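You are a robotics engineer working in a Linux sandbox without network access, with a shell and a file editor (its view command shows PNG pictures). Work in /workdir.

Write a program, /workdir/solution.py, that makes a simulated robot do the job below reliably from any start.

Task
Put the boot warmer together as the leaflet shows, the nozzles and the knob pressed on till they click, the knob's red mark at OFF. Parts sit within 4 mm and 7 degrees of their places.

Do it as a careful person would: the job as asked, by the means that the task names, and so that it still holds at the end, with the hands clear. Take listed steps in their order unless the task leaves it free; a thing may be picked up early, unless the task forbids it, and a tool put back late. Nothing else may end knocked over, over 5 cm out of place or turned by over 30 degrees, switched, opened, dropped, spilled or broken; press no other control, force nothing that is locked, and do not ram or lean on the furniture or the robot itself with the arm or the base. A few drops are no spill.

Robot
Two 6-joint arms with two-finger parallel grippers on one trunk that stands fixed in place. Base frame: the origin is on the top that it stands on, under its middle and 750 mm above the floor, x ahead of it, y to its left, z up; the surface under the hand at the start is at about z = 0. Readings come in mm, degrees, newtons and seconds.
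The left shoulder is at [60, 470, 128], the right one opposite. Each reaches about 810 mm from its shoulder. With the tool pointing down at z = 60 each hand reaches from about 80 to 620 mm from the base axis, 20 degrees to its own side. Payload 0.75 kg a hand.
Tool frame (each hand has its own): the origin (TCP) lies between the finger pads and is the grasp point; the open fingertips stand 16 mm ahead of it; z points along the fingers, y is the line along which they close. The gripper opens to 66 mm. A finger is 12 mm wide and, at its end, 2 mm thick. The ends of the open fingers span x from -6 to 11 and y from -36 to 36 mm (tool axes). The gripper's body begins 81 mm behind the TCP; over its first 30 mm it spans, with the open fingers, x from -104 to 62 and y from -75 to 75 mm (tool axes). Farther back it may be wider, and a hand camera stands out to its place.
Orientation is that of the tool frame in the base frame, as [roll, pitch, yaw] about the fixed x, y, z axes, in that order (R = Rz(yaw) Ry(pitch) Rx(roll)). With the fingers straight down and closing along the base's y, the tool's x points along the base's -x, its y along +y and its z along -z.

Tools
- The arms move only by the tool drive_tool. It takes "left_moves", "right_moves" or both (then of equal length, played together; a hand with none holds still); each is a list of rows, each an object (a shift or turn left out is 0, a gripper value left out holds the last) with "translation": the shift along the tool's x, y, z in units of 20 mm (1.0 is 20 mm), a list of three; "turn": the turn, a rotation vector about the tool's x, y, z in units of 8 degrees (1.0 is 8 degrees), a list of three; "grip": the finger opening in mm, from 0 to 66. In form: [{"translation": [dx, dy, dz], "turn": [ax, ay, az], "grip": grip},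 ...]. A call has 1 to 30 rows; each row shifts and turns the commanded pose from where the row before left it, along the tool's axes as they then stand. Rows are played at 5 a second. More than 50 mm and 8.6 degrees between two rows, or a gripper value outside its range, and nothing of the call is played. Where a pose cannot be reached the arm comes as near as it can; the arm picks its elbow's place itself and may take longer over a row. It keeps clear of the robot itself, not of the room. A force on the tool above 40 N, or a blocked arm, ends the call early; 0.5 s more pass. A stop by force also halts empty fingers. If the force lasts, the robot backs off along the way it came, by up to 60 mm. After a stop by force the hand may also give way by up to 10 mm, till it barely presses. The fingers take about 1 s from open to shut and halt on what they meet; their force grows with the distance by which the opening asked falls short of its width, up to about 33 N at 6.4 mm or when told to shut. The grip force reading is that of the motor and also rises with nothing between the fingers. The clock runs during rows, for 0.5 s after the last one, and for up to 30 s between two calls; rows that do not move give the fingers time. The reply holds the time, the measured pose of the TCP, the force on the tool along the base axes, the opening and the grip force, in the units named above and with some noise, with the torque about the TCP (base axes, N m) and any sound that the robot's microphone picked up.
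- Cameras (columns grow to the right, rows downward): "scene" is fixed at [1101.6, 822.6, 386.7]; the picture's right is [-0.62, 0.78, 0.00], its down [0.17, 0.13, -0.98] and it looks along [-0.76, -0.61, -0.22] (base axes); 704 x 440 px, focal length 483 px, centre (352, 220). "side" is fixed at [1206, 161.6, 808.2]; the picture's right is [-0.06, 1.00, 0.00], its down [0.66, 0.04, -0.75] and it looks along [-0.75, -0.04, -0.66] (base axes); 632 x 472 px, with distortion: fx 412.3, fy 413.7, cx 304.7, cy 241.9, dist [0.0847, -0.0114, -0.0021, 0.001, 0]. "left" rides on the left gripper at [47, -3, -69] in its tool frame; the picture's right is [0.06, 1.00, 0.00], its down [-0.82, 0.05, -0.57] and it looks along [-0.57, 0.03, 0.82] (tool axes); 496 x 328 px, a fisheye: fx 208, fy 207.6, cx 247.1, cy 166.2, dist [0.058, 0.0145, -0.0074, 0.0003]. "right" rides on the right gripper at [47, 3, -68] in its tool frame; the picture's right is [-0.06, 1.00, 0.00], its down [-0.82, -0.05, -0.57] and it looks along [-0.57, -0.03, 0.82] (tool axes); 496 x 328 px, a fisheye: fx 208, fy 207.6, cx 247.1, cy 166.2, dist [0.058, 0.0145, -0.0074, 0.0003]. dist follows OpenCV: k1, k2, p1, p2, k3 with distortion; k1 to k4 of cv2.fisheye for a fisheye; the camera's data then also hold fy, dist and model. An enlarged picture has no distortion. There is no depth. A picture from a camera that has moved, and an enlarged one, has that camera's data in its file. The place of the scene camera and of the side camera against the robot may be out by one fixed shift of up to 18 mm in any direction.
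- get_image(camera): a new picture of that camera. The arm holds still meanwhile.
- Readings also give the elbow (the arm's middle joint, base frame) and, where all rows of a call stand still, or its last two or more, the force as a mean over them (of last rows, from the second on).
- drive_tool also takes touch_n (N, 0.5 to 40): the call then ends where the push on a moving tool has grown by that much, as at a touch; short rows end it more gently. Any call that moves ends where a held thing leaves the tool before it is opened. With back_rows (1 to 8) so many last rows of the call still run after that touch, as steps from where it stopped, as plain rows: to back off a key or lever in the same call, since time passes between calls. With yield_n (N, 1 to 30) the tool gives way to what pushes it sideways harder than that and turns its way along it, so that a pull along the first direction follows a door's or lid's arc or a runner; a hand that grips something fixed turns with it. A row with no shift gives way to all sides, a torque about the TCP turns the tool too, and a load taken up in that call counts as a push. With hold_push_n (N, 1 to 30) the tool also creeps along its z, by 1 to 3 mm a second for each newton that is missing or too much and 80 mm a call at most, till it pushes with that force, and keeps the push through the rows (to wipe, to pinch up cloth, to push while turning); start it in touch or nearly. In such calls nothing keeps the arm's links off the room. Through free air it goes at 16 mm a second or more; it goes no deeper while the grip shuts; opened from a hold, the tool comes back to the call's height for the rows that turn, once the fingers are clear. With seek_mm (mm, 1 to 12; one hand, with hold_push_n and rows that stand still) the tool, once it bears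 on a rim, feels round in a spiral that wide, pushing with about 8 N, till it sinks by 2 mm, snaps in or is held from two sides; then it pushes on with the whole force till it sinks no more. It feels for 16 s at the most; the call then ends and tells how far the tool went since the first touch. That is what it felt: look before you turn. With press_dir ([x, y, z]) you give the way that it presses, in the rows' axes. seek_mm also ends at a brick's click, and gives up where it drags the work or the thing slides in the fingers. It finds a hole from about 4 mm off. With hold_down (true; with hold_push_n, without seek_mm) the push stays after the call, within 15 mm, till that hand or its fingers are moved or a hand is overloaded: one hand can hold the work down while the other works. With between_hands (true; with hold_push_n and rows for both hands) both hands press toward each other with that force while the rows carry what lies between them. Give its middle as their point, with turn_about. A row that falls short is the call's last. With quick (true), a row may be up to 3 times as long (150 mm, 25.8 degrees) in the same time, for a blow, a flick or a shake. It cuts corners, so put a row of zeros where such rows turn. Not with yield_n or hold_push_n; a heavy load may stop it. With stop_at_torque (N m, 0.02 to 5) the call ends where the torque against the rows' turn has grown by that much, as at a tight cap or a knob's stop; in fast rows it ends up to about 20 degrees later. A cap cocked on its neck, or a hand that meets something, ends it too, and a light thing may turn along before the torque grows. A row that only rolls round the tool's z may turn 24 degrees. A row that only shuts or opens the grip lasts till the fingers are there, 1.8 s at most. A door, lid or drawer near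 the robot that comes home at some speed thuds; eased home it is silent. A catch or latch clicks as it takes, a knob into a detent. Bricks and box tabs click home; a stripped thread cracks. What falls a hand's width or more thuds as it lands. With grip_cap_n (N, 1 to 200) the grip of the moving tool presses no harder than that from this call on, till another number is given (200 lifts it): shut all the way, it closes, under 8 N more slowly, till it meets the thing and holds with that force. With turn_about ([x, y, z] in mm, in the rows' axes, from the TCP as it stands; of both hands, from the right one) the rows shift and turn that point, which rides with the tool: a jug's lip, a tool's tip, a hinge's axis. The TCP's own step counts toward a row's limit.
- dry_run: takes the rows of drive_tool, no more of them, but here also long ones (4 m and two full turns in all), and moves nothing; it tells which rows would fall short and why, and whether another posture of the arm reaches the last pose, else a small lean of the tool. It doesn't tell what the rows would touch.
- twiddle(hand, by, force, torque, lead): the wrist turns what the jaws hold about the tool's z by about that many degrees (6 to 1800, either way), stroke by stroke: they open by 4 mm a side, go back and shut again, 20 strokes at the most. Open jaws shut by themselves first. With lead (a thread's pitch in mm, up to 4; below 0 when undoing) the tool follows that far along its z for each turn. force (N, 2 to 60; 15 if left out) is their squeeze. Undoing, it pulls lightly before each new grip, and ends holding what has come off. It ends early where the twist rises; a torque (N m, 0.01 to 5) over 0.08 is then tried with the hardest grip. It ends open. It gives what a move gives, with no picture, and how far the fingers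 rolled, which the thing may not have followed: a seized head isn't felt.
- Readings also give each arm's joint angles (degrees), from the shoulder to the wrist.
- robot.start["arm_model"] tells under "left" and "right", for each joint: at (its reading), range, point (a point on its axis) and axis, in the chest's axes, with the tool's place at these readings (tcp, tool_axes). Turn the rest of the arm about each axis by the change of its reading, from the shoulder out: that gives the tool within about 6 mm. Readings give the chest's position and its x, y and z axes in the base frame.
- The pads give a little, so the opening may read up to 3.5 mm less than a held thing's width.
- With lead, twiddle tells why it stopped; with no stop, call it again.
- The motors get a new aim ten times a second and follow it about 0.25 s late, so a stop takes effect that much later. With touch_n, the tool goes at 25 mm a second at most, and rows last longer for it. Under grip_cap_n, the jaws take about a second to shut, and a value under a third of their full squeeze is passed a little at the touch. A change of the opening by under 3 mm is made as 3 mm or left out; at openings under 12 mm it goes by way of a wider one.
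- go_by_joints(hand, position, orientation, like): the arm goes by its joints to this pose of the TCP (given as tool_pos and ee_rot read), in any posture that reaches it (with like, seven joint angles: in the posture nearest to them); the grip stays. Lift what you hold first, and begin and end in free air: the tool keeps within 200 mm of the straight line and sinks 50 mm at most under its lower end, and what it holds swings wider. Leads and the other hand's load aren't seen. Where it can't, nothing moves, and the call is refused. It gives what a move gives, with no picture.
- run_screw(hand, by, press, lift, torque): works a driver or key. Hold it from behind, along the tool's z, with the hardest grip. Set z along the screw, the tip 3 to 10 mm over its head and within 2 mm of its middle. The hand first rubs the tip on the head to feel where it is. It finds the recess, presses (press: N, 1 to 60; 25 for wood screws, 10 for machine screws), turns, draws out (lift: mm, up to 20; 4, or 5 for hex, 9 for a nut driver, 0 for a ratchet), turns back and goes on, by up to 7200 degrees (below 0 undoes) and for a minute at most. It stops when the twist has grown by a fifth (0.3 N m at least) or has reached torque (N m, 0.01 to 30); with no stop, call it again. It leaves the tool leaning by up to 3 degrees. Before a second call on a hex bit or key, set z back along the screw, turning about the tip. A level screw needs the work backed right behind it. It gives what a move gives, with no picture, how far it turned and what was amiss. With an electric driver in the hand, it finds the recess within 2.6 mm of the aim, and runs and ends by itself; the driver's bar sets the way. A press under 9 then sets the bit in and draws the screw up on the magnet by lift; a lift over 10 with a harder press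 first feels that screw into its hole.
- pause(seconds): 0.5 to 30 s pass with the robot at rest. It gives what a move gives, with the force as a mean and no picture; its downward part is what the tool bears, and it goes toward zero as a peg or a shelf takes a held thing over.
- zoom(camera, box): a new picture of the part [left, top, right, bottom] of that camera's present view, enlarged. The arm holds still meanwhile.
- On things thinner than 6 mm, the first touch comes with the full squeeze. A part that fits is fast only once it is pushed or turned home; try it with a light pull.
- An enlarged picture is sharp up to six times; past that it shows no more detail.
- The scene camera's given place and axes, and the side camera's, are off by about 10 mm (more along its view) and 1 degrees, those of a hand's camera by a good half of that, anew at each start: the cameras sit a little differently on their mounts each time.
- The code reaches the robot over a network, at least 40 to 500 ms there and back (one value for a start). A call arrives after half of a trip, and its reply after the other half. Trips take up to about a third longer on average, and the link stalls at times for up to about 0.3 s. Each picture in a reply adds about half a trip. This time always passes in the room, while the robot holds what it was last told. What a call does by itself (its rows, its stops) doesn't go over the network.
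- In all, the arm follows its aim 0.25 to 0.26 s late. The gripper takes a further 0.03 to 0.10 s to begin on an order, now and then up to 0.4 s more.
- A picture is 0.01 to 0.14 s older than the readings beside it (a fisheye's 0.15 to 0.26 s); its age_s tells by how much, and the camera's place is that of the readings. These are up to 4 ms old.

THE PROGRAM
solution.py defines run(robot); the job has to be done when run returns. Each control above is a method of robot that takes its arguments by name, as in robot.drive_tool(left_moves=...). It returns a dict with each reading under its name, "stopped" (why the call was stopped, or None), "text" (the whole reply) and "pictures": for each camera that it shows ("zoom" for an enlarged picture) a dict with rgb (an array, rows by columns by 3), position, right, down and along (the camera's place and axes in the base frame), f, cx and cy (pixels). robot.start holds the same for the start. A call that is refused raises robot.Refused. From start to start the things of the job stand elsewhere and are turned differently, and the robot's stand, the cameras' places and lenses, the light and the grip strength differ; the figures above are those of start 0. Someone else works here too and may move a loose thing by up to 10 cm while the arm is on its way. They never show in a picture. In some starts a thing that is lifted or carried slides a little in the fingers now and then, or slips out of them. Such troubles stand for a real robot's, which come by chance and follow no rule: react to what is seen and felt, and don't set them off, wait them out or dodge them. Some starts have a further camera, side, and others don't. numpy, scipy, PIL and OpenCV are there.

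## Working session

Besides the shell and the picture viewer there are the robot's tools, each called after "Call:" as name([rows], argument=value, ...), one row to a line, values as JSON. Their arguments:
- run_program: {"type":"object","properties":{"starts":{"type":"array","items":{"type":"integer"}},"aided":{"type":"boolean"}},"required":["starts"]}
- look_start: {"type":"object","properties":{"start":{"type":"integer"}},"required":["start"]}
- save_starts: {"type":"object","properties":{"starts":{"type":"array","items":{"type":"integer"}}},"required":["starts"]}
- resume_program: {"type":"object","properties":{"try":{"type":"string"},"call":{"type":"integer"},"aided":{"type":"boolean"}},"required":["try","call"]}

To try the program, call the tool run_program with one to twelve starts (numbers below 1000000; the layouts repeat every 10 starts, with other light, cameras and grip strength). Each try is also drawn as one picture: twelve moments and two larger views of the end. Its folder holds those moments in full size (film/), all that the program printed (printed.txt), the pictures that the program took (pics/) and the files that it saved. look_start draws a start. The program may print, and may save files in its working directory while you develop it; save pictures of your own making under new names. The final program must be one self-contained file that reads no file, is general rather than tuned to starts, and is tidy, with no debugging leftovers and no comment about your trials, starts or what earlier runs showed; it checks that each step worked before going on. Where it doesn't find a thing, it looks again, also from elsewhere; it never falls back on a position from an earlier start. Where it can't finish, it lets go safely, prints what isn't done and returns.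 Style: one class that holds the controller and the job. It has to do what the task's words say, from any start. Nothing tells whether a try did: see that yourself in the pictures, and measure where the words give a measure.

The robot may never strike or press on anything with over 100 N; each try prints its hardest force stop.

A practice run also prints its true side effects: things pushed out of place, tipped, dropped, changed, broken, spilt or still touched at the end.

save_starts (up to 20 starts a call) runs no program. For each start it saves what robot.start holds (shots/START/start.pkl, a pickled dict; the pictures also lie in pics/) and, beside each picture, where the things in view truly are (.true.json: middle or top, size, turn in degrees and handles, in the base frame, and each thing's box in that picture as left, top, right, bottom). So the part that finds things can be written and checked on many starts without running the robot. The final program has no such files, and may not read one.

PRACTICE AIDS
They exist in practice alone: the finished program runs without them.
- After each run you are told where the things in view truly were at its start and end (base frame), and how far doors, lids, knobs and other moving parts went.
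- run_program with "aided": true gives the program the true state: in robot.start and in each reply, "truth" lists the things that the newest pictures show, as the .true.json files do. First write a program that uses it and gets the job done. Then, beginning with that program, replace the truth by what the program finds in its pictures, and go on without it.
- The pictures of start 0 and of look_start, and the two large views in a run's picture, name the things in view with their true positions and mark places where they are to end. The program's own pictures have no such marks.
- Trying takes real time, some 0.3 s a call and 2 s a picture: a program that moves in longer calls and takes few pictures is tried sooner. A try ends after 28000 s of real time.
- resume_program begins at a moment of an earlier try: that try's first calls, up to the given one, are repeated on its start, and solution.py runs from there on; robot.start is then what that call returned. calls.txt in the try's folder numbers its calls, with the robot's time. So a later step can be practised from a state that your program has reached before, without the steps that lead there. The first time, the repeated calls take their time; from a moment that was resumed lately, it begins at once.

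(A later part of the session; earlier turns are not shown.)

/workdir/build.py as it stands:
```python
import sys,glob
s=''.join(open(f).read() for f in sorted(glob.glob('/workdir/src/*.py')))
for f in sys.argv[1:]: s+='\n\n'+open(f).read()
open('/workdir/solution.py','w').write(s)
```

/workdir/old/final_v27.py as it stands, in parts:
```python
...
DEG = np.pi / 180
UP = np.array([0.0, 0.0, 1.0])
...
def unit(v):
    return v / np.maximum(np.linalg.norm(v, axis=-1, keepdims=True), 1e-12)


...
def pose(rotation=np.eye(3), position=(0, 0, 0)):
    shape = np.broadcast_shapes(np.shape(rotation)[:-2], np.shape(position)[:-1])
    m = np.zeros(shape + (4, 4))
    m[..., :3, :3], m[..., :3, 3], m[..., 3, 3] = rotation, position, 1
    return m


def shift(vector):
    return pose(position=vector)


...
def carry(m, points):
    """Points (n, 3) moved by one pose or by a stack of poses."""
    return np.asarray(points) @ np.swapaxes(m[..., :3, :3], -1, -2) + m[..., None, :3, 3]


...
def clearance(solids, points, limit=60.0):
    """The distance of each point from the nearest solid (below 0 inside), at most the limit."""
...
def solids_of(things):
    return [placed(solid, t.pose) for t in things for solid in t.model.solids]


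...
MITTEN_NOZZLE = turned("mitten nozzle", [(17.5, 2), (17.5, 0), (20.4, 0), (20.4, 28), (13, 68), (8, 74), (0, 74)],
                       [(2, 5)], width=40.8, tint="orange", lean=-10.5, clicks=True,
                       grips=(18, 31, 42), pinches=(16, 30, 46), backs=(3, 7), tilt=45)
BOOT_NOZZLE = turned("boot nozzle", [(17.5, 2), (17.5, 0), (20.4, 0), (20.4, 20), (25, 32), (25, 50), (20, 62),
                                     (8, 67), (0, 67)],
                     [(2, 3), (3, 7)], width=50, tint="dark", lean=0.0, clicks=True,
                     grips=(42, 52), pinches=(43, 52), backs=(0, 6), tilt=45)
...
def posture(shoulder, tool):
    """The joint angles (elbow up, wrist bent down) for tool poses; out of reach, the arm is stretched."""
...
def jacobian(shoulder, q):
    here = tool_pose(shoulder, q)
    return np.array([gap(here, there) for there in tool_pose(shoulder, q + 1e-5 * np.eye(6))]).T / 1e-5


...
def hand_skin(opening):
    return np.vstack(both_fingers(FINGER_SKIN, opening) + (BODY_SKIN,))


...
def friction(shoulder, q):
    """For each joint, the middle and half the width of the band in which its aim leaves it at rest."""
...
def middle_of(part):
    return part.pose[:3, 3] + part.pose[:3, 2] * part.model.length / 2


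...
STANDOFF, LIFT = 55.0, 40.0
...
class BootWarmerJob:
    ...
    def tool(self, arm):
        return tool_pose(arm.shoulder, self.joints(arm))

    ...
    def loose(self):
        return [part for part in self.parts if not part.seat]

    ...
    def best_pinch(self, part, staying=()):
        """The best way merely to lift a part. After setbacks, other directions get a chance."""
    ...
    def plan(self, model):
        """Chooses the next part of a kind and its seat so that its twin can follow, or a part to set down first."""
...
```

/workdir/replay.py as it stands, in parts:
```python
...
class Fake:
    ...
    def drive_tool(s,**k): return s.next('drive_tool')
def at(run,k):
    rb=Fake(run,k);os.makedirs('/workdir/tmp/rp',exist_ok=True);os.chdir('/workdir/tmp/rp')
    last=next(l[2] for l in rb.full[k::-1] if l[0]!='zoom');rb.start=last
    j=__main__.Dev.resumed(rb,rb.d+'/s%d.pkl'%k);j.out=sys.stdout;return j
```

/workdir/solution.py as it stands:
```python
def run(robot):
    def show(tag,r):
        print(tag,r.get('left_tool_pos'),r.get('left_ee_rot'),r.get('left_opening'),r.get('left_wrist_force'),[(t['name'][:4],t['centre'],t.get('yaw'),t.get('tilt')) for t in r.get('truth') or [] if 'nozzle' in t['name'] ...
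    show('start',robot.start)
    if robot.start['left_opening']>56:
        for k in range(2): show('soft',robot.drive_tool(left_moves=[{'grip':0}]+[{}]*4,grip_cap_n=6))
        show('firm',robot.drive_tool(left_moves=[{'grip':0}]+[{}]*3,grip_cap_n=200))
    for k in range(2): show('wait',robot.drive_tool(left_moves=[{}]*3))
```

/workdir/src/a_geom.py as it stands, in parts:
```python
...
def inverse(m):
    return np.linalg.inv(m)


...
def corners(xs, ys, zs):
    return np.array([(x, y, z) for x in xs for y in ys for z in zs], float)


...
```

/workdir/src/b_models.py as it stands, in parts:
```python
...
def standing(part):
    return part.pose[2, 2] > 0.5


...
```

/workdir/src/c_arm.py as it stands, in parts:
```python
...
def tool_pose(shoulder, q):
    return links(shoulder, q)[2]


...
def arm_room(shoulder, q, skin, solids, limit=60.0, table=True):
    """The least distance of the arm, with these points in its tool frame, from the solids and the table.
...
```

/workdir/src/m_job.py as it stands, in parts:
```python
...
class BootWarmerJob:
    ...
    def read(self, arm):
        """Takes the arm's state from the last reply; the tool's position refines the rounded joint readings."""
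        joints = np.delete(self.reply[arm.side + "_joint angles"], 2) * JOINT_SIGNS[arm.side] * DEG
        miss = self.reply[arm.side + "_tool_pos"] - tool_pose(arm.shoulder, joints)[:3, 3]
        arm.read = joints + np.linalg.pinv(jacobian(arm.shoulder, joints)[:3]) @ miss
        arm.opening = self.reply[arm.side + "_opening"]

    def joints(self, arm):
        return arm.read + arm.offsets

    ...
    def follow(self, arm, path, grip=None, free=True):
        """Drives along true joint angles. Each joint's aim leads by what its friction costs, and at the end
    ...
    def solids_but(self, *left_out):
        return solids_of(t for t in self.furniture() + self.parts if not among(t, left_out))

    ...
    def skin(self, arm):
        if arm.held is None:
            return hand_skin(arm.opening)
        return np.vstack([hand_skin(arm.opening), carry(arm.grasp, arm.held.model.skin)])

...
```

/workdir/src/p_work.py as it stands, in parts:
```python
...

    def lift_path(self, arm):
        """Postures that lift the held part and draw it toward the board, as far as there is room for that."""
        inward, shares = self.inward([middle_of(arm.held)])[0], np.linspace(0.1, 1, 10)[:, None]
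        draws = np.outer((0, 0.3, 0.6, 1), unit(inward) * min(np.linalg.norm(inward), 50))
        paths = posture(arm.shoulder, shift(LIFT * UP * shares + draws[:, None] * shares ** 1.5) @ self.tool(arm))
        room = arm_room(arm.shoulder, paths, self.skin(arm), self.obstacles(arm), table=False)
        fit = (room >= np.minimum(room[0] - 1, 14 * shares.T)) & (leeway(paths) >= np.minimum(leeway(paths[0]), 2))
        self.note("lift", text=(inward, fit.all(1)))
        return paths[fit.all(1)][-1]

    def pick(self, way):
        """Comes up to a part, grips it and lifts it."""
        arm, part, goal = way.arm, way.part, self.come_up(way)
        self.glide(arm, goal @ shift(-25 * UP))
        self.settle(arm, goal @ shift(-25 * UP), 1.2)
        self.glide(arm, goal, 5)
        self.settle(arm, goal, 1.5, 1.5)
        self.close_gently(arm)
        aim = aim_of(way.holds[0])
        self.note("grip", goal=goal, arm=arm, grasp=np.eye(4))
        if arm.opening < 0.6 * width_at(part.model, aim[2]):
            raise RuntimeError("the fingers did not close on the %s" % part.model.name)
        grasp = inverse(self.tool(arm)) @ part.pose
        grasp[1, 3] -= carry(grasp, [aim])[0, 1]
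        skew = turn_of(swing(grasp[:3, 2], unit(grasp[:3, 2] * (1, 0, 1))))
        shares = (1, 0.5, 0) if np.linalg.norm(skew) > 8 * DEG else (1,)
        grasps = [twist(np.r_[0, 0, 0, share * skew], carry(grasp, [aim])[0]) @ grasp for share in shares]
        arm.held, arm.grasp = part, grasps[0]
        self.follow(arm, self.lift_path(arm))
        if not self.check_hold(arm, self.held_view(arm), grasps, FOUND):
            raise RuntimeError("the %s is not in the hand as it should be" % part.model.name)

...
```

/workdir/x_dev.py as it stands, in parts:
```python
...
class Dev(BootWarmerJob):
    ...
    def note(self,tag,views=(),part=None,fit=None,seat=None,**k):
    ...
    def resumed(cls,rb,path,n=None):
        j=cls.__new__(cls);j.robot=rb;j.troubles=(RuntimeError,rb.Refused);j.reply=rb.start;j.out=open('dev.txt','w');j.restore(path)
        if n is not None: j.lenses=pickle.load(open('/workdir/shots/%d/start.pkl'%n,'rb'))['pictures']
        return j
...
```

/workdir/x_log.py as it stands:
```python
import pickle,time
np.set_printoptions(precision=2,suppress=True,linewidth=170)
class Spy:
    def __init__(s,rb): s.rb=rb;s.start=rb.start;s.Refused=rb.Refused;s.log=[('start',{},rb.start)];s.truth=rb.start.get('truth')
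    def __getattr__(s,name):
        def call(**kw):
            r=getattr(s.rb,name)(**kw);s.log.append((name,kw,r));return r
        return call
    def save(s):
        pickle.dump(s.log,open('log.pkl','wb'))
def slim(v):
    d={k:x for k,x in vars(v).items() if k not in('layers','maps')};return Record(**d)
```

```bash
cd /workdir && cp old/final_v27.py solution.py; cat > t_lift.py <<'E'
from replay import *
from __main__ import *
for run,k in (('032_start116',368),('032_start126',335)):
    j=at(run,k);boot=[p for p in j.loose() if p.model is BOOT_NOZZLE and middle_of(p)[0]>650][0];mit=[p for p in j.loose() if p.model is MITTEN_NOZZLE][0]
    print('boot',middle_of(boot),boot.pose[:3,2],'mit',middle_of(mit),mit.pose[:3,2],'gap',clearance(solids_of([mit]),carry(boot.pose,boot.model.skin)).min())
    w=j.plan(MITTEN_NOZZLE);j.note('plan',way=w);w=j.best_pinch(boot,[mit]);j.note('plan',way=w)
    arm=w.arm;tool=boot.pose@w.holds[0];print('tool',tool[:3,3],'z',tool[:3,2],'y',tool[:3,1])
    for op in (w.opening,49.5):
        pts=carry(tool,hand_skin(op));c=clearance(solids_of([mit]),pts);print(op,'hand-mitten',c.min(),'at',hand_skin(op)[c.argmin()],pts[c.argmin()],'low',pts[:,2].min())
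    q=posture(arm.shoulder,tool);print('q',q/DEG,'slack',friction(arm.shoulder,q)[1]*arm.play/DEG,'play',arm.play)
    print('mm per deg',jacobian(arm.shoulder,q)[:3].T*DEG)
    inward=j.inward([middle_of(boot)])[0];sh=np.linspace(0,1,11)[:,None]
    for d in (0,.3,.6,1):
        m=shift(LIFT*UP*sh+d*unit(inward)*50*sh**1.5)
        print(d,'hand',clearance(solids_of([mit]),carry(m@tool,hand_skin(49.5))).min(1)[:7],'boot',clearance(solids_of([mit]),carry(m@boot.pose,boot.model.skin)).min(1)[:7])
    print('dq',(posture(arm.shoulder,m@tool)[[1,2,5,10]]-q)/DEG)
E
python3 t_lift.py
```

```text
boot [710.1  145.57  24.06] [-0.31 -0.95  0.  ] mit [667.11 109.67  18.46] [-0.8   0.57 -0.17] gap -0.08195553430681457
368 896 plan mitten nozzle m-9.8 at [667. 110.  18.]L left seat tilt55 flip z18 b7 sk0 op61 q[-27.  60.  42. -21.  36.  19.]
368 896 plan boot nozzle m-10.7 at [710. 146.  24.]L left PINCH tilt91 flip z43 b14 sk4 op58 q[ -29.   59.   41.   10.   38. -101.]
tool [697.96 139.92  34.6 ] z [ 0.64 -0.24 -0.73] y [-0.67  0.3  -0.68]
58.0 hand-mitten 6.6656562198120355 at [ 16.16  39.86 -22.4 ] [650.86 142.07  23.28] low 2.2533554006345398
49.5 hand-mitten 6.0231470202094215 at [ 16.16  42.51 -22.4 ] [649.08 142.86  21.47] low 5.150160006515499
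q [ -29.02   59.     40.77    9.81   37.94 -101.5 ] slack [0.12 1.51 0.83 0.38 0.43 0.1 ] play [1.   1.18 2.23 2.5  1.53 0.4 ]
mm per deg [[  5.76  11.14   0.  ]
 [ -1.43   0.79 -12.53]
 [ -3.01   1.67  -7.51]
 [  1.08   1.82   0.36]
 [ -2.02   1.66  -2.31]
 [  0.     0.     0.  ]]
0 hand [ 6.02  8.21  9.3  10.61 12.2  13.79 15.11] boot [-0.08  0.14  0.91  2.14  3.36  4.56  5.78]
0.3 hand [ 6.02  8.4   9.81 11.61 13.65 15.95 17.77] boot [-0.08  0.24  1.19  2.66  4.13  5.68  7.37]
0.6 hand [ 6.02  8.58 10.32 12.62 15.1  18.08 20.44] boot [-0.08  0.34  1.48  3.18  5.    7.68 10.03]
1 hand [ 6.02  8.82 11.01 13.95 17.04 20.78 24.03] boot [-0.08  0.47  1.86  3.88  6.2   9.73 13.47]
dq [[  0.04  -0.82   0.83  -0.04  -0.02   0.06]
 [  0.12  -2.06   2.49  -0.04  -0.45   0.07]
 [  0.49  -6.82   9.44   0.05  -2.66   0.05]
 [  1.48 -15.97  22.89  -0.02  -7.06   0.43]]
boot [709.79 146.65  24.79] [-0.3  -0.95  0.01] mit [666.43 110.46  18.7 ] [-0.81  0.56 -0.18] gap 0.034301368061846915
335 790 plan mitten nozzle m-9.6 at [666. 110.  19.]L left seat tilt55 flip z18 b7 sk0 op61 q[-27.  59.  44. -22.  35.  19.]
335 790 plan boot nozzle m-9.8 at [710. 147.  25.]L left PINCH tilt99 z43 b14 sk12 op62 q[-26.  59.  41.  -6.  38. 100.]
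tool [698.71 142.61  35.44] z [ 0.58 -0.35 -0.74] y [ 0.62 -0.41  0.67]
62.0 hand-mitten 17.202034986520346 at [-16.18 -41.86 -22.4 ] [651.34 153.96  23.49] low 2.0966634944063145
49.5 hand-mitten 17.19038398628777 at [-16.18 -42.51 -22.4 ] [650.94 154.23  23.05] low 6.3065841340814615
q [-26.15  58.87  40.56  -5.68  38.45  99.96] slack [0.16 1.61 0.67 0.17 0.38 0.15] play [1.3  1.25 1.79 1.14 1.36 0.6 ]
mm per deg [[  5.71  11.15   0.  ]
 [ -1.45   0.71 -12.52]
 [ -3.08   1.51  -7.51]
 [  0.92   1.95  -0.21]
 [ -2.44   0.9   -2.33]
 [  0.     0.     0.  ]]
0 hand [17.19 18.23 19.93 20.96 22.38 23.48 24.96] boot [0.03 0.53 1.23 2.41 3.65 4.84 6.02]
0.3 hand [17.19 18.41 20.46 21.93 23.94 25.57 27.7 ] boot [0.03 0.64 1.53 2.96 4.51 6.03 7.58]
0.6 hand [17.19 18.61 20.98 22.9  25.43 27.66 30.45] boot [ 0.03  0.75  1.83  3.52  5.59  7.98 10.33]
1 hand [17.19 18.87 21.69 24.2  27.42 30.44 34.11] boot [ 0.03  0.89  2.23  4.26  6.86 10.32 13.77]
dq [[  0.05  -0.8    0.81  -0.05  -0.     0.08]
 [  0.14  -2.03   2.44  -0.21  -0.39   0.29]
 [  0.58  -6.75   9.29  -1.    -2.46   1.38]
 [  1.73 -15.81  22.55  -3.2   -6.48   4.38]]
```

```bash
cd /workdir && cat > x9.py <<'E'
def run(robot):
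    rb=Spy(robot);j=Dev.resumed(rb,'/workdir/runs/032_start116/s368.pkl');arm=j.arms[0]
    for a in j.arms: j.read(a);a.aim=a.read+friction(a.shoulder,a.read)[0]
    boot=[p for p in j.loose() if p.model is BOOT_NOZZLE and middle_of(p)[0]>650][0]
    boot.pose=shift(np.array([711,146.5,25])-middle_of(boot))@boot.pose
    arm.held,arm.grasp=boot,inverse(j.tool(arm))@boot.pose
    def show(tag):
        r=j.reply;print(tag,r['left_tool_pos'],r['left_wrist_force'],(arm.read/DEG).round(2),[(t['name'][:4],t['centre']) for t in r.get('truth') or [] if 'nozzle' in t['name'] and t['centre'][0]>560])
    show('start');path=j.lift_path(arm)
    if STEPWISE:
        send=j.send
        def slow(arm,aims,grip=None,**o):
            for aim in aims[:5]: send(arm,[aim]);show('row')
            return send(arm,aims[5:])
        j.send=slow
    j.follow(arm,path);show('end');j.send=None
    j.reply=rb.drive_tool(left_moves=[{}]*3);show('later')
STEPWISE=True
E
python3 build.py x_log.py x_dev.py x9.py
```

```text
(no output)
```

Call:
resume_program(try="031_start116", call=429, aided=true)

```text
start 116: the program ran to its end; ended at 1017 s after 7 calls; force stops 0; side effects: bd nozzle4 is still touched; picture: runs/037_start116/film.png
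truly, at the start (base frame, mm): long air tube middle [262.0, -271.0, 83.0], turned -26.0 degrees; short air tube middle [193.0, -2.0, 62.0], turned -162.0 degrees; short air tube middle [546.0, 204.0, 62.0], turned 45.0 degrees; long air tube middle [585.0, 154.0, 92.0], turned 58.0 degrees; boot nozzle middle [276.0, -180.0, 34.0], turned 108.0 degrees; mitten nozzle middle [411.0, -181.0, 19.0], turned -43.0 degrees; mitten nozzle middle [667.0, 112.0, 18.0], turned 58.0 degrees; boot nozzle middle [710.0, 148.0, 24.0], turned -17.0 degrees; timer knob middle [440.0, 209.0, 19.0], turned -104.0 degrees; empty cider bottle middle [85.0, 792.0, 200.0], turned -45.0 degrees; boot warmer base middle [442.0, 53.0, 46.0], turned 45.0 degrees; empty drink can middle [148.0, 912.0, 111.0], turned -23.0 degrees; warmer parts board middle [421.0, 74.0, 15.0], turned 45.0 degrees; yellow t-shirt middle [555.0, 599.0, 34.0], its own corners (two of the hem, then the upper outer ends) [[581.0, 663.0, 1.0], [578.0, 594.0, 1.0], [470.0, 528.0, 1.0], [510.0, 620.0, 1.0]], the middle of its top edge [529.0, 602.0, 64.0], 17% lying open; empty drink can middle [141.0, 1018.0, 111.0], turned -67.0 degrees; boot warmer leaflet middle [216.0, 279.0, 133.0], turned 45.0 degrees
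truly, at the end (base frame, mm): long air tube middle [177.0, -309.0, 83.0], turned -5.0 degrees; short air tube middle [444.0, 96.0, 110.0], turned 123.0 degrees; short air tube middle [399.0, 50.0, 110.0], turned 105.0 degrees; long air tube middle [634.0, 340.0, 83.0], turned 78.0 degrees; boot nozzle middle [-1.0, -132.0, 34.0], turned -6.0 degrees; mitten nozzle middle [399.0, 51.0, 179.0], turned -105.0 degrees; mitten nozzle middle [665.0, 110.0, 19.0], turned 58.0 degrees; boot nozzle middle [674.0, 183.0, 63.0], turned -18.0 degrees; timer knob middle [468.0, 27.0, 67.0], turned 46.0 degrees; boot warmer base middle [442.0, 53.0, 46.0], turned 45.0 degrees; warmer parts board middle [420.0, 75.0, 15.0], turned 45.0 degrees; yellow t-shirt middle [555.0, 599.0, 34.0], its own corners (two of the hem, then the upper outer ends) [[581.0, 663.0, 1.0], [578.0, 594.0, 1.0], [470.0, 528.0, 1.0], [510.0, 620.0, 1.0]], the middle of its top edge [529.0, 602.0, 64.0], 17% lying open
start [698.1, 143.1, 37.3] [-1.3, 0.1, 0.7] [-26.44  57.22  44.23  -4.31  34.64  88.4 ] [('mitt', [667.0, 112.0, 18.0]), ('boot', [711.0, 148.0, 24.0])]
row [697.1, 143.1, 37.3] [7.4, -3.7, 0.9] [-26.42  57.12  44.29  -4.6   34.98  88.6 ] [('mitt', [667.0, 112.0, 18.0]), ('boot', [710.0, 148.0, 24.0])]
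row [695.6, 142.9, 38.7] [7.8, -4.8, 0.4] [-26.4   56.57  45.14  -5.2   34.63  89.1 ] [('mitt', [665.0, 110.0, 19.0]), ('boot', [708.0, 148.0, 25.0])]
row [693.9, 146.3, 43.3] [5.4, -3.8, -2.7] [-26.21  55.24  46.88  -5.3   34.17  89.2 ] [('mitt', [665.0, 110.0, 19.0]), ('boot', [707.0, 151.0, 30.0])]
row [691.0, 148.6, 46.9] [7.7, -3.6, -0.8] [-26.19  53.94  48.67  -5.1   33.77  89.  ] [('mitt', [665.0, 110.0, 19.0]), ('boot', [704.0, 153.0, 34.0])]
row [687.4, 150.8, 51.3] [7.4, -2.9, -1.7] [-26.15  52.39  50.83  -5.19  33.13  89.2 ] [('mitt', [665.0, 110.0, 19.0]), ('boot', [700.0, 156.0, 38.0])]
end [661.3, 178.8, 75.5] [0.1, 0.7, -0.6] [-24.68  41.9   66.04  -8.1   28.46  93.3 ] [('mitt', [665.0, 110.0, 19.0]), ('boot', [674.0, 183.0, 62.0])]
later [661.5, 178.8, 75.8] [1.2, -0.8, -1.0] [-24.68  41.9   66.04  -8.1   28.46  93.3 ] [('mitt', [665.0, 110.0, 19.0]), ('boot', [674.0, 183.0, 63.0])]
```

```bash
cd /workdir && cp -r src old/src_v27 && python3 - <<'E'
def sub(p,old,new):
    s=open(p).read();assert s.count(old)==1,(p,old);open(p,'w').write(s.replace(old,new))
sub('src/p_work.py','''    def lift_path(self, arm):
        """Postures that lift the held part and draw it toward the board, as far as there is room for that."""
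        inward, shares = self.inward([middle_of(arm.held)])[0], np.linspace(0.1, 1, 10)[:, None]
        draws = np.outer((0, 0.3, 0.6, 1), unit(inward) * min(np.linalg.norm(inward), 50))
        paths = posture(arm.shoulder, shift(LIFT * UP * shares + draws[:, None] * shares ** 1.5) @ self.tool(arm))
''','''    def part_company(self, arm):
        """Postures that ease a lying part off the table and away from a close neighbour.

        Shoulder and swivel do this alone: joints that work against each other don't start evenly."""
        q = self.joints(arm)
        steps = np.linalg.pinv(jacobian(arm.shoulder, q)[:3, :2]) @ (10 * UP)
        ends = q + np.outer((0, 1, -1, 2, -2), (0.25 * DEG, 0, 0, 0, 0, 0)) + (0, max(steps[1], -DEG), 0, 0, 0, 0)
        solids = self.solids_but(arm.held, self.board)
        room = arm_room(arm.shoulder, ends, self.skin(arm), solids, 10.0, False)
        self.note("part", text=room)
        return np.linspace(q, ends[room.argmax()], 4)[1:]

    def lift_path(self, arm, start):
        """Postures that lift the held part and draw it toward the board, as far as there is room for that."""
        inward, shares = self.inward([middle_of(arm.held)])[0], np.linspace(0.1, 1, 10)[:, None]
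        draws = np.outer((0, 0.3, 0.6, 1), unit(inward) * min(np.linalg.norm(inward), 50))
        tool = tool_pose(arm.shoulder, start)
        rise = self.tool(arm)[2, 3] + LIFT - tool[2, 3]
        paths = posture(arm.shoulder, shift(rise * UP * shares + draws[:, None] * shares ** 1.5) @ tool)
''')
sub('src/p_work.py','''        steps = np.linalg.pinv(jacobian(arm.shoulder, q)[:3, :2]) @ (10 * UP)
        ends = q + np.outer((0, 1, -1, 2, -2), (0.25 * DEG, 0, 0, 0, 0, 0)) + (0, max(steps[1], -DEG), 0, 0, 0, 0)
        solids = self.solids_but(arm.held, self.board)
        room = arm_room(arm.shoulder, ends, self.skin(arm), solids, 10.0, False)
''','''        ends = q + corners((0, 0.25, -0.25, 0.5, -0.5), (-0.9,), (0,)) @ np.eye(3, 6) * DEG
        room = arm_room(arm.shoulder, ends, self.skin(arm), self.solids_but(arm.held, self.board), 10.0, False)
''')
sub('src/p_work.py','''        self.follow(arm, self.lift_path(arm))
''','''        first = [self.joints(arm)] if standing(part) else self.part_company(arm)
        self.follow(arm, np.vstack([first, self.lift_path(arm, first[-1])]))
''')
sub('x9.py',"path=j.lift_path(arm)","j.out=sys.stdout;first=j.part_company(arm);path=np.vstack([first,j.lift_path(arm,first[-1])])")
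sub('x9.py',"aims[:5]","aims[:8]");sub('x9.py',"aims[5:]","aims[8:]")
sub('x9.py',"def run(robot):\n","import sys\ndef run(robot):\n")
E
sed -i 's/part_company/ease_off/g' src/p_work.py x9.py; python3 build.py x_log.py x_dev.py x9.py
```

```text
(no output)
```

Call:
resume_program(try="031_start116", call=429, aided=true)

```text
start 116: the program ran to its end; ended at 1019 s after 10 calls; force stops 0; side effects: bd nozzle4 is still touched; picture: runs/038_start116/film.png
truly, at the start (base frame, mm): long air tube middle [262.0, -271.0, 83.0], turned -26.0 degrees; short air tube middle [193.0, -2.0, 62.0], turned -162.0 degrees; short air tube middle [546.0, 204.0, 62.0], turned 45.0 degrees; long air tube middle [585.0, 154.0, 92.0], turned 58.0 degrees; boot nozzle middle [276.0, -180.0, 34.0], turned 108.0 degrees; mitten nozzle middle [411.0, -181.0, 19.0], turned -43.0 degrees; mitten nozzle middle [667.0, 112.0, 18.0], turned 58.0 degrees; boot nozzle middle [710.0, 148.0, 24.0], turned -17.0 degrees; timer knob middle [440.0, 209.0, 19.0], turned -104.0 degrees; empty cider bottle middle [85.0, 792.0, 200.0], turned -45.0 degrees; boot warmer base middle [442.0, 53.0, 46.0], turned 45.0 degrees; empty drink can middle [148.0, 912.0, 111.0], turned -23.0 degrees; warmer parts board middle [421.0, 74.0, 15.0], turned 45.0 degrees; yellow t-shirt middle [555.0, 599.0, 34.0], its own corners (two of the hem, then the upper outer ends) [[581.0, 663.0, 1.0], [578.0, 594.0, 1.0], [470.0, 528.0, 1.0], [510.0, 620.0, 1.0]], the middle of its top edge [529.0, 602.0, 64.0], 17% lying open; empty drink can middle [141.0, 1018.0, 111.0], turned -67.0 degrees; boot warmer leaflet middle [216.0, 279.0, 133.0], turned 45.0 degrees
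truly, at the end (base frame, mm): long air tube middle [177.0, -309.0, 83.0], turned -5.0 degrees; short air tube middle [444.0, 96.0, 110.0], turned 123.0 degrees; short air tube middle [399.0, 50.0, 110.0], turned 105.0 degrees; long air tube middle [634.0, 340.0, 83.0], turned 78.0 degrees; boot nozzle middle [-1.0, -132.0, 34.0], turned -6.0 degrees; mitten nozzle middle [399.0, 51.0, 179.0], turned -105.0 degrees; mitten nozzle middle [667.0, 112.0, 18.0], turned 58.0 degrees; boot nozzle middle [678.0, 189.0, 64.0], turned -17.0 degrees; timer knob middle [468.0, 27.0, 67.0], turned 46.0 degrees; boot warmer base middle [442.0, 53.0, 46.0], turned 45.0 degrees; warmer parts board middle [420.0, 75.0, 15.0], turned 45.0 degrees; yellow t-shirt middle [555.0, 599.0, 34.0], its own corners (two of the hem, then the upper outer ends) [[581.0, 663.0, 1.0], [578.0, 594.0, 1.0], [470.0, 528.0, 1.0], [510.0, 620.0, 1.0]], the middle of its top edge [529.0, 602.0, 64.0], 17% lying open
start [698.1, 143.1, 37.3] [-1.3, 0.1, 0.7] [-26.44  57.22  44.23  -4.31  34.64  88.4 ] [('mitt', [667.0, 112.0, 18.0]), ('boot', [711.0, 148.0, 24.0])]
368 1008 part [ 3.61  6.63  0.58  9.66 -2.45]
368 1008 lift (array([-52.14,  52.26,  -0.  ]), array([ True,  True,  True,  True]))
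row [697.7, 143.2, 37.7] [-1.3, 0.7, -0.3] [-26.44  57.21  44.07  -4.31  35.04  88.4 ] [('mitt', [667.0, 112.0, 18.0]), ('boot', [710.0, 148.0, 25.0])]
row [699.5, 143.4, 42.6] [7.0, -4.0, -0.8] [-26.34  56.88  44.13  -4.51  34.55  88.6 ] [('mitt', [667.0, 112.0, 18.0]), ('boot', [712.0, 148.0, 29.0])]
row [700.3, 146.3, 43.0] [0.2, -1.5, -2.4] [-26.08  56.78  44.15  -4.6   34.83  88.7 ] [('mitt', [667.0, 112.0, 18.0]), ('boot', [713.0, 151.0, 30.0])]
row [700.9, 147.9, 45.7] [7.7, -4.3, -1.4] [-25.92  56.36  44.57  -4.8   34.56  88.8 ] [('mitt', [667.0, 112.0, 18.0]), ('boot', [714.0, 153.0, 33.0])]
row [699.1, 149.0, 48.3] [6.9, -3.8, -0.7] [-25.91  55.47  45.84  -4.8   34.13  88.7 ] [('mitt', [667.0, 112.0, 18.0]), ('boot', [712.0, 154.0, 35.0])]
row [697.0, 150.1, 51.8] [7.3, -3.1, -1.3] [-25.9   54.47  47.13  -4.9   33.82  88.7 ] [('mitt', [667.0, 112.0, 18.0]), ('boot', [710.0, 155.0, 39.0])]
row [694.7, 153.7, 54.9] [7.4, -2.7, -1.0] [-25.66  53.2   48.95  -5.3   33.36  89.1 ] [('mitt', [667.0, 112.0, 18.0]), ('boot', [707.0, 158.0, 42.0])]
row [691.5, 156.5, 57.5] [7.2, -4.2, -1.0] [-25.54  51.82  51.13  -5.61  32.54  89.6 ] [('mitt', [667.0, 112.0, 18.0]), ('boot', [704.0, 161.0, 45.0])]
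end [665.1, 184.6, 76.9] [0.2, 0.5, -0.7] [-24.09  41.66  66.66  -8.5   27.16  93.9 ] [('mitt', [667.0, 112.0, 18.0]), ('boot', [678.0, 189.0, 64.0])]
later [665.2, 184.6, 77.2] [-0.8, -0.6, -1.1] [-24.09  41.66  66.66  -8.5   27.16  93.9 ] [('mitt', [667.0, 112.0, 18.0]), ('boot', [678.0, 189.0, 64.0])]
```

```bash
cd /workdir && sed -i 's/^STEPWISE=True/STEPWISE=False/' x9.py && python3 build.py x_log.py x_dev.py x9.py
```

```text
(no output)
```

Call:
resume_program(try="031_start116", call=429, aided=true)

```text
start 116: the program ran to its end; ended at 1013 s after 2 calls; force stops 0; side effects: bd nozzle4 is still touched; picture: runs/039_start116/film.png
truly, at the start (base frame, mm): long air tube middle [262.0, -271.0, 83.0], turned -26.0 degrees; short air tube middle [193.0, -2.0, 62.0], turned -162.0 degrees; short air tube middle [546.0, 204.0, 62.0], turned 45.0 degrees; long air tube middle [585.0, 154.0, 92.0], turned 58.0 degrees; boot nozzle middle [276.0, -180.0, 34.0], turned 108.0 degrees; mitten nozzle middle [411.0, -181.0, 19.0], turned -43.0 degrees; mitten nozzle middle [667.0, 112.0, 18.0], turned 58.0 degrees; boot nozzle middle [710.0, 148.0, 24.0], turned -17.0 degrees; timer knob middle [440.0, 209.0, 19.0], turned -104.0 degrees; empty cider bottle middle [85.0, 792.0, 200.0], turned -45.0 degrees; boot warmer base middle [442.0, 53.0, 46.0], turned 45.0 degrees; empty drink can middle [148.0, 912.0, 111.0], turned -23.0 degrees; warmer parts board middle [421.0, 74.0, 15.0], turned 45.0 degrees; yellow t-shirt middle [555.0, 599.0, 34.0], its own corners (two of the hem, then the upper outer ends) [[581.0, 663.0, 1.0], [578.0, 594.0, 1.0], [470.0, 528.0, 1.0], [510.0, 620.0, 1.0]], the middle of its top edge [529.0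, 602.0, 64.0], 17% lying open; empty drink can middle [141.0, 1018.0, 111.0], turned -67.0 degrees; boot warmer leaflet middle [216.0, 279.0, 133.0], turned 45.0 degrees
truly, at the end (base frame, mm): long air tube middle [177.0, -309.0, 83.0], turned -5.0 degrees; short air tube middle [444.0, 96.0, 110.0], turned 123.0 degrees; short air tube middle [399.0, 50.0, 110.0], turned 105.0 degrees; long air tube middle [634.0, 340.0, 83.0], turned 78.0 degrees; boot nozzle middle [-1.0, -132.0, 34.0], turned -6.0 degrees; mitten nozzle middle [399.0, 51.0, 179.0], turned -105.0 degrees; mitten nozzle middle [667.0, 112.0, 18.0], turned 58.0 degrees; boot nozzle middle [678.0, 189.0, 62.0], turned -17.0 degrees; timer knob middle [468.0, 27.0, 67.0], turned 46.0 degrees; boot warmer base middle [442.0, 53.0, 46.0], turned 45.0 degrees; warmer parts board middle [420.0, 75.0, 15.0], turned 45.0 degrees; yellow t-shirt middle [555.0, 599.0, 34.0], its own corners (two of the hem, then the upper outer ends) [[581.0, 663.0, 1.0], [578.0, 594.0, 1.0], [470.0, 528.0, 1.0], [510.0, 620.0, 1.0]], the middle of its top edge [529.0, 602.0, 64.0], 17% lying open
start [698.1, 143.1, 37.3] [-1.3, 0.1, 0.7] [-26.44  57.22  44.23  -4.31  34.64  88.4 ] [('mitt', [667.0, 112.0, 18.0]), ('boot', [711.0, 148.0, 24.0])]
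368 1008 part [ 3.61  6.63  0.58  9.66 -2.45]
368 1008 lift (array([-52.14,  52.26,  -0.  ]), array([ True,  True,  True,  True]))
end [665.5, 184.3, 74.7] [0.3, 0.0, -0.2] [-24.15  41.96  66.46  -8.09  27.16  93.4 ] [('mitt', [667.0, 112.0, 18.0]), ('boot', [678.0, 189.0, 62.0])]
later [665.4, 184.4, 74.8] [-2.4, 0.7, -0.8] [-24.15  41.96  66.46  -8.09  27.16  93.4 ] [('mitt', [667.0, 112.0, 18.0]), ('boot', [678.0, 189.0, 62.0])]
```

```bash
cd /workdir && python3 finalize.py && cp solution.py old/final_v28.py && grep -n "def ease_off" -A 24 solution.py
```

```text
once: ['__init__', 'run']
unused joints {'self'}
unused skin {'self'}
unused expected_pose {'self'}
attrs never read set()
undefined set()
self attrs undefined set()
2229 lines
1856:    def ease_off(self, arm):
1857-        """Postures that ease a lying part off the table and away from a close neighbour.
1858-
1859-        Shoulder and swivel do this alone: joints that work against each other don't start evenly."""
1860-        q = self.joints(arm)
1861-        ends = q + corners((0, 0.25, -0.25, 0.5, -0.5), (-0.9,), (0,)) @ np.eye(3, 6) * DEG
1862-        room = arm_room(arm.shoulder, ends, self.skin(arm), self.solids_but(arm.held, self.board), 10.0, False)
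1863-        return np.linspace(q, ends[room.argmax()], 4)[1:]
1864-
1865-    def lift_path(self, arm, start):
1866-        """Postures that lift the held part and draw it toward the board, as far as there is room for that."""
1867-        inward, shares = self.inward([middle_of(arm.held)])[0], np.linspace(0.1, 1, 10)[:, None]
1868-        draws = np.outer((0, 0.3, 0.6, 1), unit(inward) * min(np.linalg.norm(inward), 50))
1869-        tool = tool_pose(arm.shoulder, start)
1870-        rise = self.tool(arm)[2, 3] + LIFT - tool[2, 3]
1871-        paths = posture(arm.shoulder, shift(rise * UP * shares + draws[:, None] * shares ** 1.5) @ tool)
1872-        room = arm_room(arm.shoulder, paths, self.skin(arm), self.obstacles(arm), table=False)
1873-        fit = (room >= np.minimum(room[0] - 1, 14 * shares.T)) & (leeway(paths) >= np.minimum(leeway(paths[0]), 2))
1874-        return paths[fit.all(1)][-1]
1875-
1876-    def pick(self, way):
1877-        """Comes up to a part, grips it and lifts it."""
1878-        arm, part, goal = way.arm, way.part, self.come_up(way)
1879-        self.glide(arm, goal @ shift(-25 * UP))
1880-        self.settle(arm, goal @ shift(-25 * UP), 1.2)
```

```bash
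cd /workdir && cmp solution.py old/final_v28.py && wc solution.py && python3 -c "import ast;ast.parse(open('solution.py').read())" && ls
```

```text
  2228  14091 115305 solution.py
allplan.sh
build.py
dev.py
dv.sh
ends.py
finalize.py
lib0.py
logsheet.py
mont.py
old
ov.py
pics
replay.py
runs
sheet.py
shots
show.py
solution.py
src
st.py
start0
stock.py
t_base.py
t_cal.py
t_far.py
t_find.py
t_fr.py
t_inhand.py
t_inv.py
t_kp.py
t_leaf.py
t_lift.py
t_map.py
t_mark.py
t_mark2.py
t_mit.py
t_noleaf.py
t_odd.py
t_parts.py
t_ph.py
t_ph2.py
t_ph3.py
t_plan.py
t_prep.py
t_push.py
t_r1.py
t_r2.py
t_route.py
t_s1.py
t_s2.py
t_s3.py
t_s4.py
t_s5.py
t_s6.py
t_sel.py
t_sim.py
t_slip.py
t_top.py
t_v.py
t_x.py
t_yaw.py
t_yaw2.py
tmp
tr.py
x1.py
x2.py
x3.py
x4.py
x5.py
x6.py
x7.py
x8.py
x9.py
x_dev.py
x_log.py
```

Call:
run_program(starts=[120,121,156,137,122,123])

```text
start 120: the program ran to its end; ended at 1104 s after 510 calls; force stops 0; side effects: none; picture: runs/040_start120/film.png
truly, at the start (base frame, mm): long air tube middle [169.0, -210.0, 83.0], turned -155.0 degrees; short air tube middle [291.0, -51.0, 62.0], turned 45.0 degrees; short air tube middle [546.0, 204.0, 62.0], turned 45.0 degrees; long air tube middle [569.0, 270.0, 92.0], turned -6.0 degrees; boot nozzle middle [318.0, -248.0, 25.0], turned 130.0 degrees; mitten nozzle middle [393.0, -178.0, 18.0], turned 8.0 degrees; mitten nozzle middle [620.0, 133.0, 28.0], turned 47.0 degrees; boot nozzle middle [655.0, 202.0, 43.0], turned 45.0 degrees; timer knob middle [358.0, 217.0, 10.0], turned 33.0 degrees; boot warmer leaflet middle [156.0, 240.0, 133.0], turned 42.0 degrees; boot warmer base middle [442.0, 53.0, 46.0], turned 45.0 degrees; warmer parts board middle [421.0, 74.0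, 15.0], turned 45.0 degrees
truly, at the end (base frame, mm): long air tube middle [354.0, 5.0, 140.0], turned 80.0 degrees; short air tube middle [446.0, 96.0, 110.0], turned -19.0 degrees; short air tube middle [399.0, 50.0, 110.0], turned 9.0 degrees; long air tube middle [491.0, 140.0, 140.0], turned -40.0 degrees; boot nozzle middle [354.0, 5.0, 236.0], turned -124.0 degrees; mitten nozzle middle [399.0, 50.0, 179.0], turned -104.0 degrees; mitten nozzle middle [446.0, 96.0, 179.0], turned 107.0 degrees; boot nozzle middle [491.0, 140.0, 236.0], turned 61.0 degrees; timer knob middle [469.0, 26.0, 67.0], turned 45.0 degrees; yellow t-shirt middle [555.0, 599.0, 34.0], its own corners (two of the hem, then the upper outer ends) [[581.0, 663.0, 1.0], [578.0, 593.0, 1.0], [470.0, 528.0, 1.0], [510.0, 619.0, 1.0]], the middle of its top edge [529.0, 601.0, 64.0], 17% lying open; boot warmer leaflet middle [157.0, 239.0, 133.0], turned 41.0 degrees
done: the boot warmer is put together

start 121: the simulator could not run this start; take another

start 156: the program ran to its end; ended at 1798 s after 675 calls; force stops 0; side effects: none; picture: runs/040_start156/film.png
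truly, at the start (base frame, mm): long air tube middle [262.0, -271.0, 83.0], turned -26.0 degrees; short air tube middle [193.0, -2.0, 62.0], turned -162.0 degrees; short air tube middle [546.0, 204.0, 62.0], turned 45.0 degrees; long air tube middle [585.0, 154.0, 92.0], turned 58.0 degrees; boot nozzle middle [276.0, -180.0, 34.0], turned 108.0 degrees; mitten nozzle middle [411.0, -181.0, 19.0], turned -43.0 degrees; mitten nozzle middle [667.0, 112.0, 18.0], turned 58.0 degrees; boot nozzle middle [710.0, 148.0, 24.0], turned -17.0 degrees; timer knob middle [440.0, 209.0, 19.0], turned -104.0 degrees; empty cider bottle middle [85.0, 792.0, 200.0], turned -45.0 degrees; empty drink can middle [148.0, 912.0, 111.0], turned -23.0 degrees; boot warmer base middle [442.0, 53.0, 46.0], turned 45.0 degrees; warmer parts board middle [421.0, 74.0, 15.0], turned 45.0 degrees; yellow t-shirt middle [555.0, 599.0, 34.0], its own corners (two of the hem, then the upper outer ends) [[581.0, 663.0, 1.0], [578.0, 594.0, 1.0], [470.0, 528.0, 1.0], [510.0, 620.0, 1.0]], the middle of its top edge [529.0, 602.0, 64.0], 17% lying open; empty drink can middle [141.0, 1018.0, 111.0], turned -67.0 degrees; boot warmer leaflet middle [216.0, 279.0, 133.0], turned 45.0 degrees
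truly, at the end (base frame, mm): long air tube middle [354.0, 5.0, 140.0], turned -122.0 degrees; short air tube middle [445.0, 95.0, 110.0], turned 126.0 degrees; short air tube middle [399.0, 50.0, 110.0], turned 120.0 degrees; long air tube middle [490.0, 141.0, 140.0], turned 24.0 degrees; boot nozzle middle [354.0, 5.0, 236.0], turned -122.0 degrees; mitten nozzle middle [399.0, 50.0, 179.0], turned -97.0 degrees; mitten nozzle middle [445.0, 95.0, 179.0], turned 169.0 degrees; boot nozzle middle [490.0, 141.0, 236.0], turned 44.0 degrees; timer knob middle [469.0, 26.0, 67.0], turned 45.0 degrees; boot warmer leaflet middle [212.0, 275.0, 133.0], turned 45.0 degrees; yellow t-shirt middle [555.0, 599.0, 34.0], its own corners (two of the hem, then the upper outer ends) [[581.0, 663.0, 1.0], [578.0, 594.0, 1.0], [470.0, 528.0, 1.0], [510.0, 620.0, 1.0]], the middle of its top edge [529.0, 602.0, 64.0], 17% lying open
setback: the knob is no longer where it was
setback: the mitten nozzle does not go into its place
done: the boot warmer is put together

start 137: the simulator could not run this start; take another

start 122: the simulator could not run this start; take another

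start 123: the program ran to its end; ended at 1277 s after 554 calls; force stops 0; side effects: none; picture: runs/040_start123/film.png
truly, at the start (base frame, mm): long air tube middle [157.0, -204.0, 18.0], turned 143.0 degrees; short air tube middle [263.0, 55.0, 62.0], turned 157.0 degrees; short air tube middle [584.0, 35.0, 53.0], turned -81.0 degrees; long air tube middle [682.0, 134.0, 83.0], turned -64.0 degrees; boot nozzle middle [229.0, -238.0, 25.0], turned 176.0 degrees; mitten nozzle middle [360.0, -108.0, 28.0], turned 117.0 degrees; mitten nozzle middle [545.0, 206.0, 46.0], turned -156.0 degrees; boot nozzle middle [744.0, 189.0, 25.0], turned -45.0 degrees; timer knob middle [490.0, 246.0, 19.0], turned 10.0 degrees; boot warmer leaflet middle [177.0, 235.0, 133.0], turned 30.0 degrees; boot warmer base middle [442.0, 53.0, 46.0], turned 45.0 degrees; warmer parts board middle [421.0, 74.0, 15.0], turned 45.0 degrees
truly, at the end (base frame, mm): long air tube middle [353.0, 6.0, 140.0], turned -101.0 degrees; short air tube middle [444.0, 96.0, 110.0], turned -171.0 degrees; short air tube middle [399.0, 51.0, 110.0], turned -105.0 degrees; long air tube middle [489.0, 142.0, 140.0], turned -127.0 degrees; boot nozzle middle [354.0, 6.0, 236.0], turned 105.0 degrees; mitten nozzle middle [399.0, 51.0, 179.0], turned -112.0 degrees; mitten nozzle middle [445.0, 95.0, 180.0], turned -120.0 degrees; boot nozzle middle [489.0, 142.0, 236.0], turned 4.0 degrees; timer knob middle [468.0, 27.0, 67.0], turned 41.0 degrees; yellow t-shirt middle [555.0, 599.0, 34.0], its own corners (two of the hem, then the upper outer ends) [[581.0, 663.0, 1.0], [578.0, 594.0, 1.0], [470.0, 528.0, 1.0], [510.0, 620.0, 1.0]], the middle of its top edge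 [529.0, 602.0, 63.0], 17% lying open; boot warmer leaflet middle [177.0, 236.0, 133.0], turned 29.0 degrees
done: the boot warmer is put together
```

```bash
cd /workdir && cat ends.py && python3 ends.py 040
```

```text
import sys,glob,cv2,numpy as np
ims=[]
for pat in sys.argv[1:]:
    for d in sorted(glob.glob('/workdir/runs/'+pat+'*')):
        f=sorted(glob.glob(d+'/film/*.png'))
        if not f: continue
        i=cv2.imread(f[-1])[:, 150:650];i=cv2.resize(i,(400,int(400*i.shape[0]/i.shape[1])),interpolation=cv2.INTER_AREA)
        cv2.putText(i,d.split('start')[1],(4,22),0,0.8,(0,255,255),2);ims.append(i)
while len(ims)%4: ims.append(ims[0]*0)
cv2.imwrite('/workdir/tmp/a.jpg',np.vstack([np.hstack(ims[k:k+4]) for k in range(0,len(ims),4)]))
```

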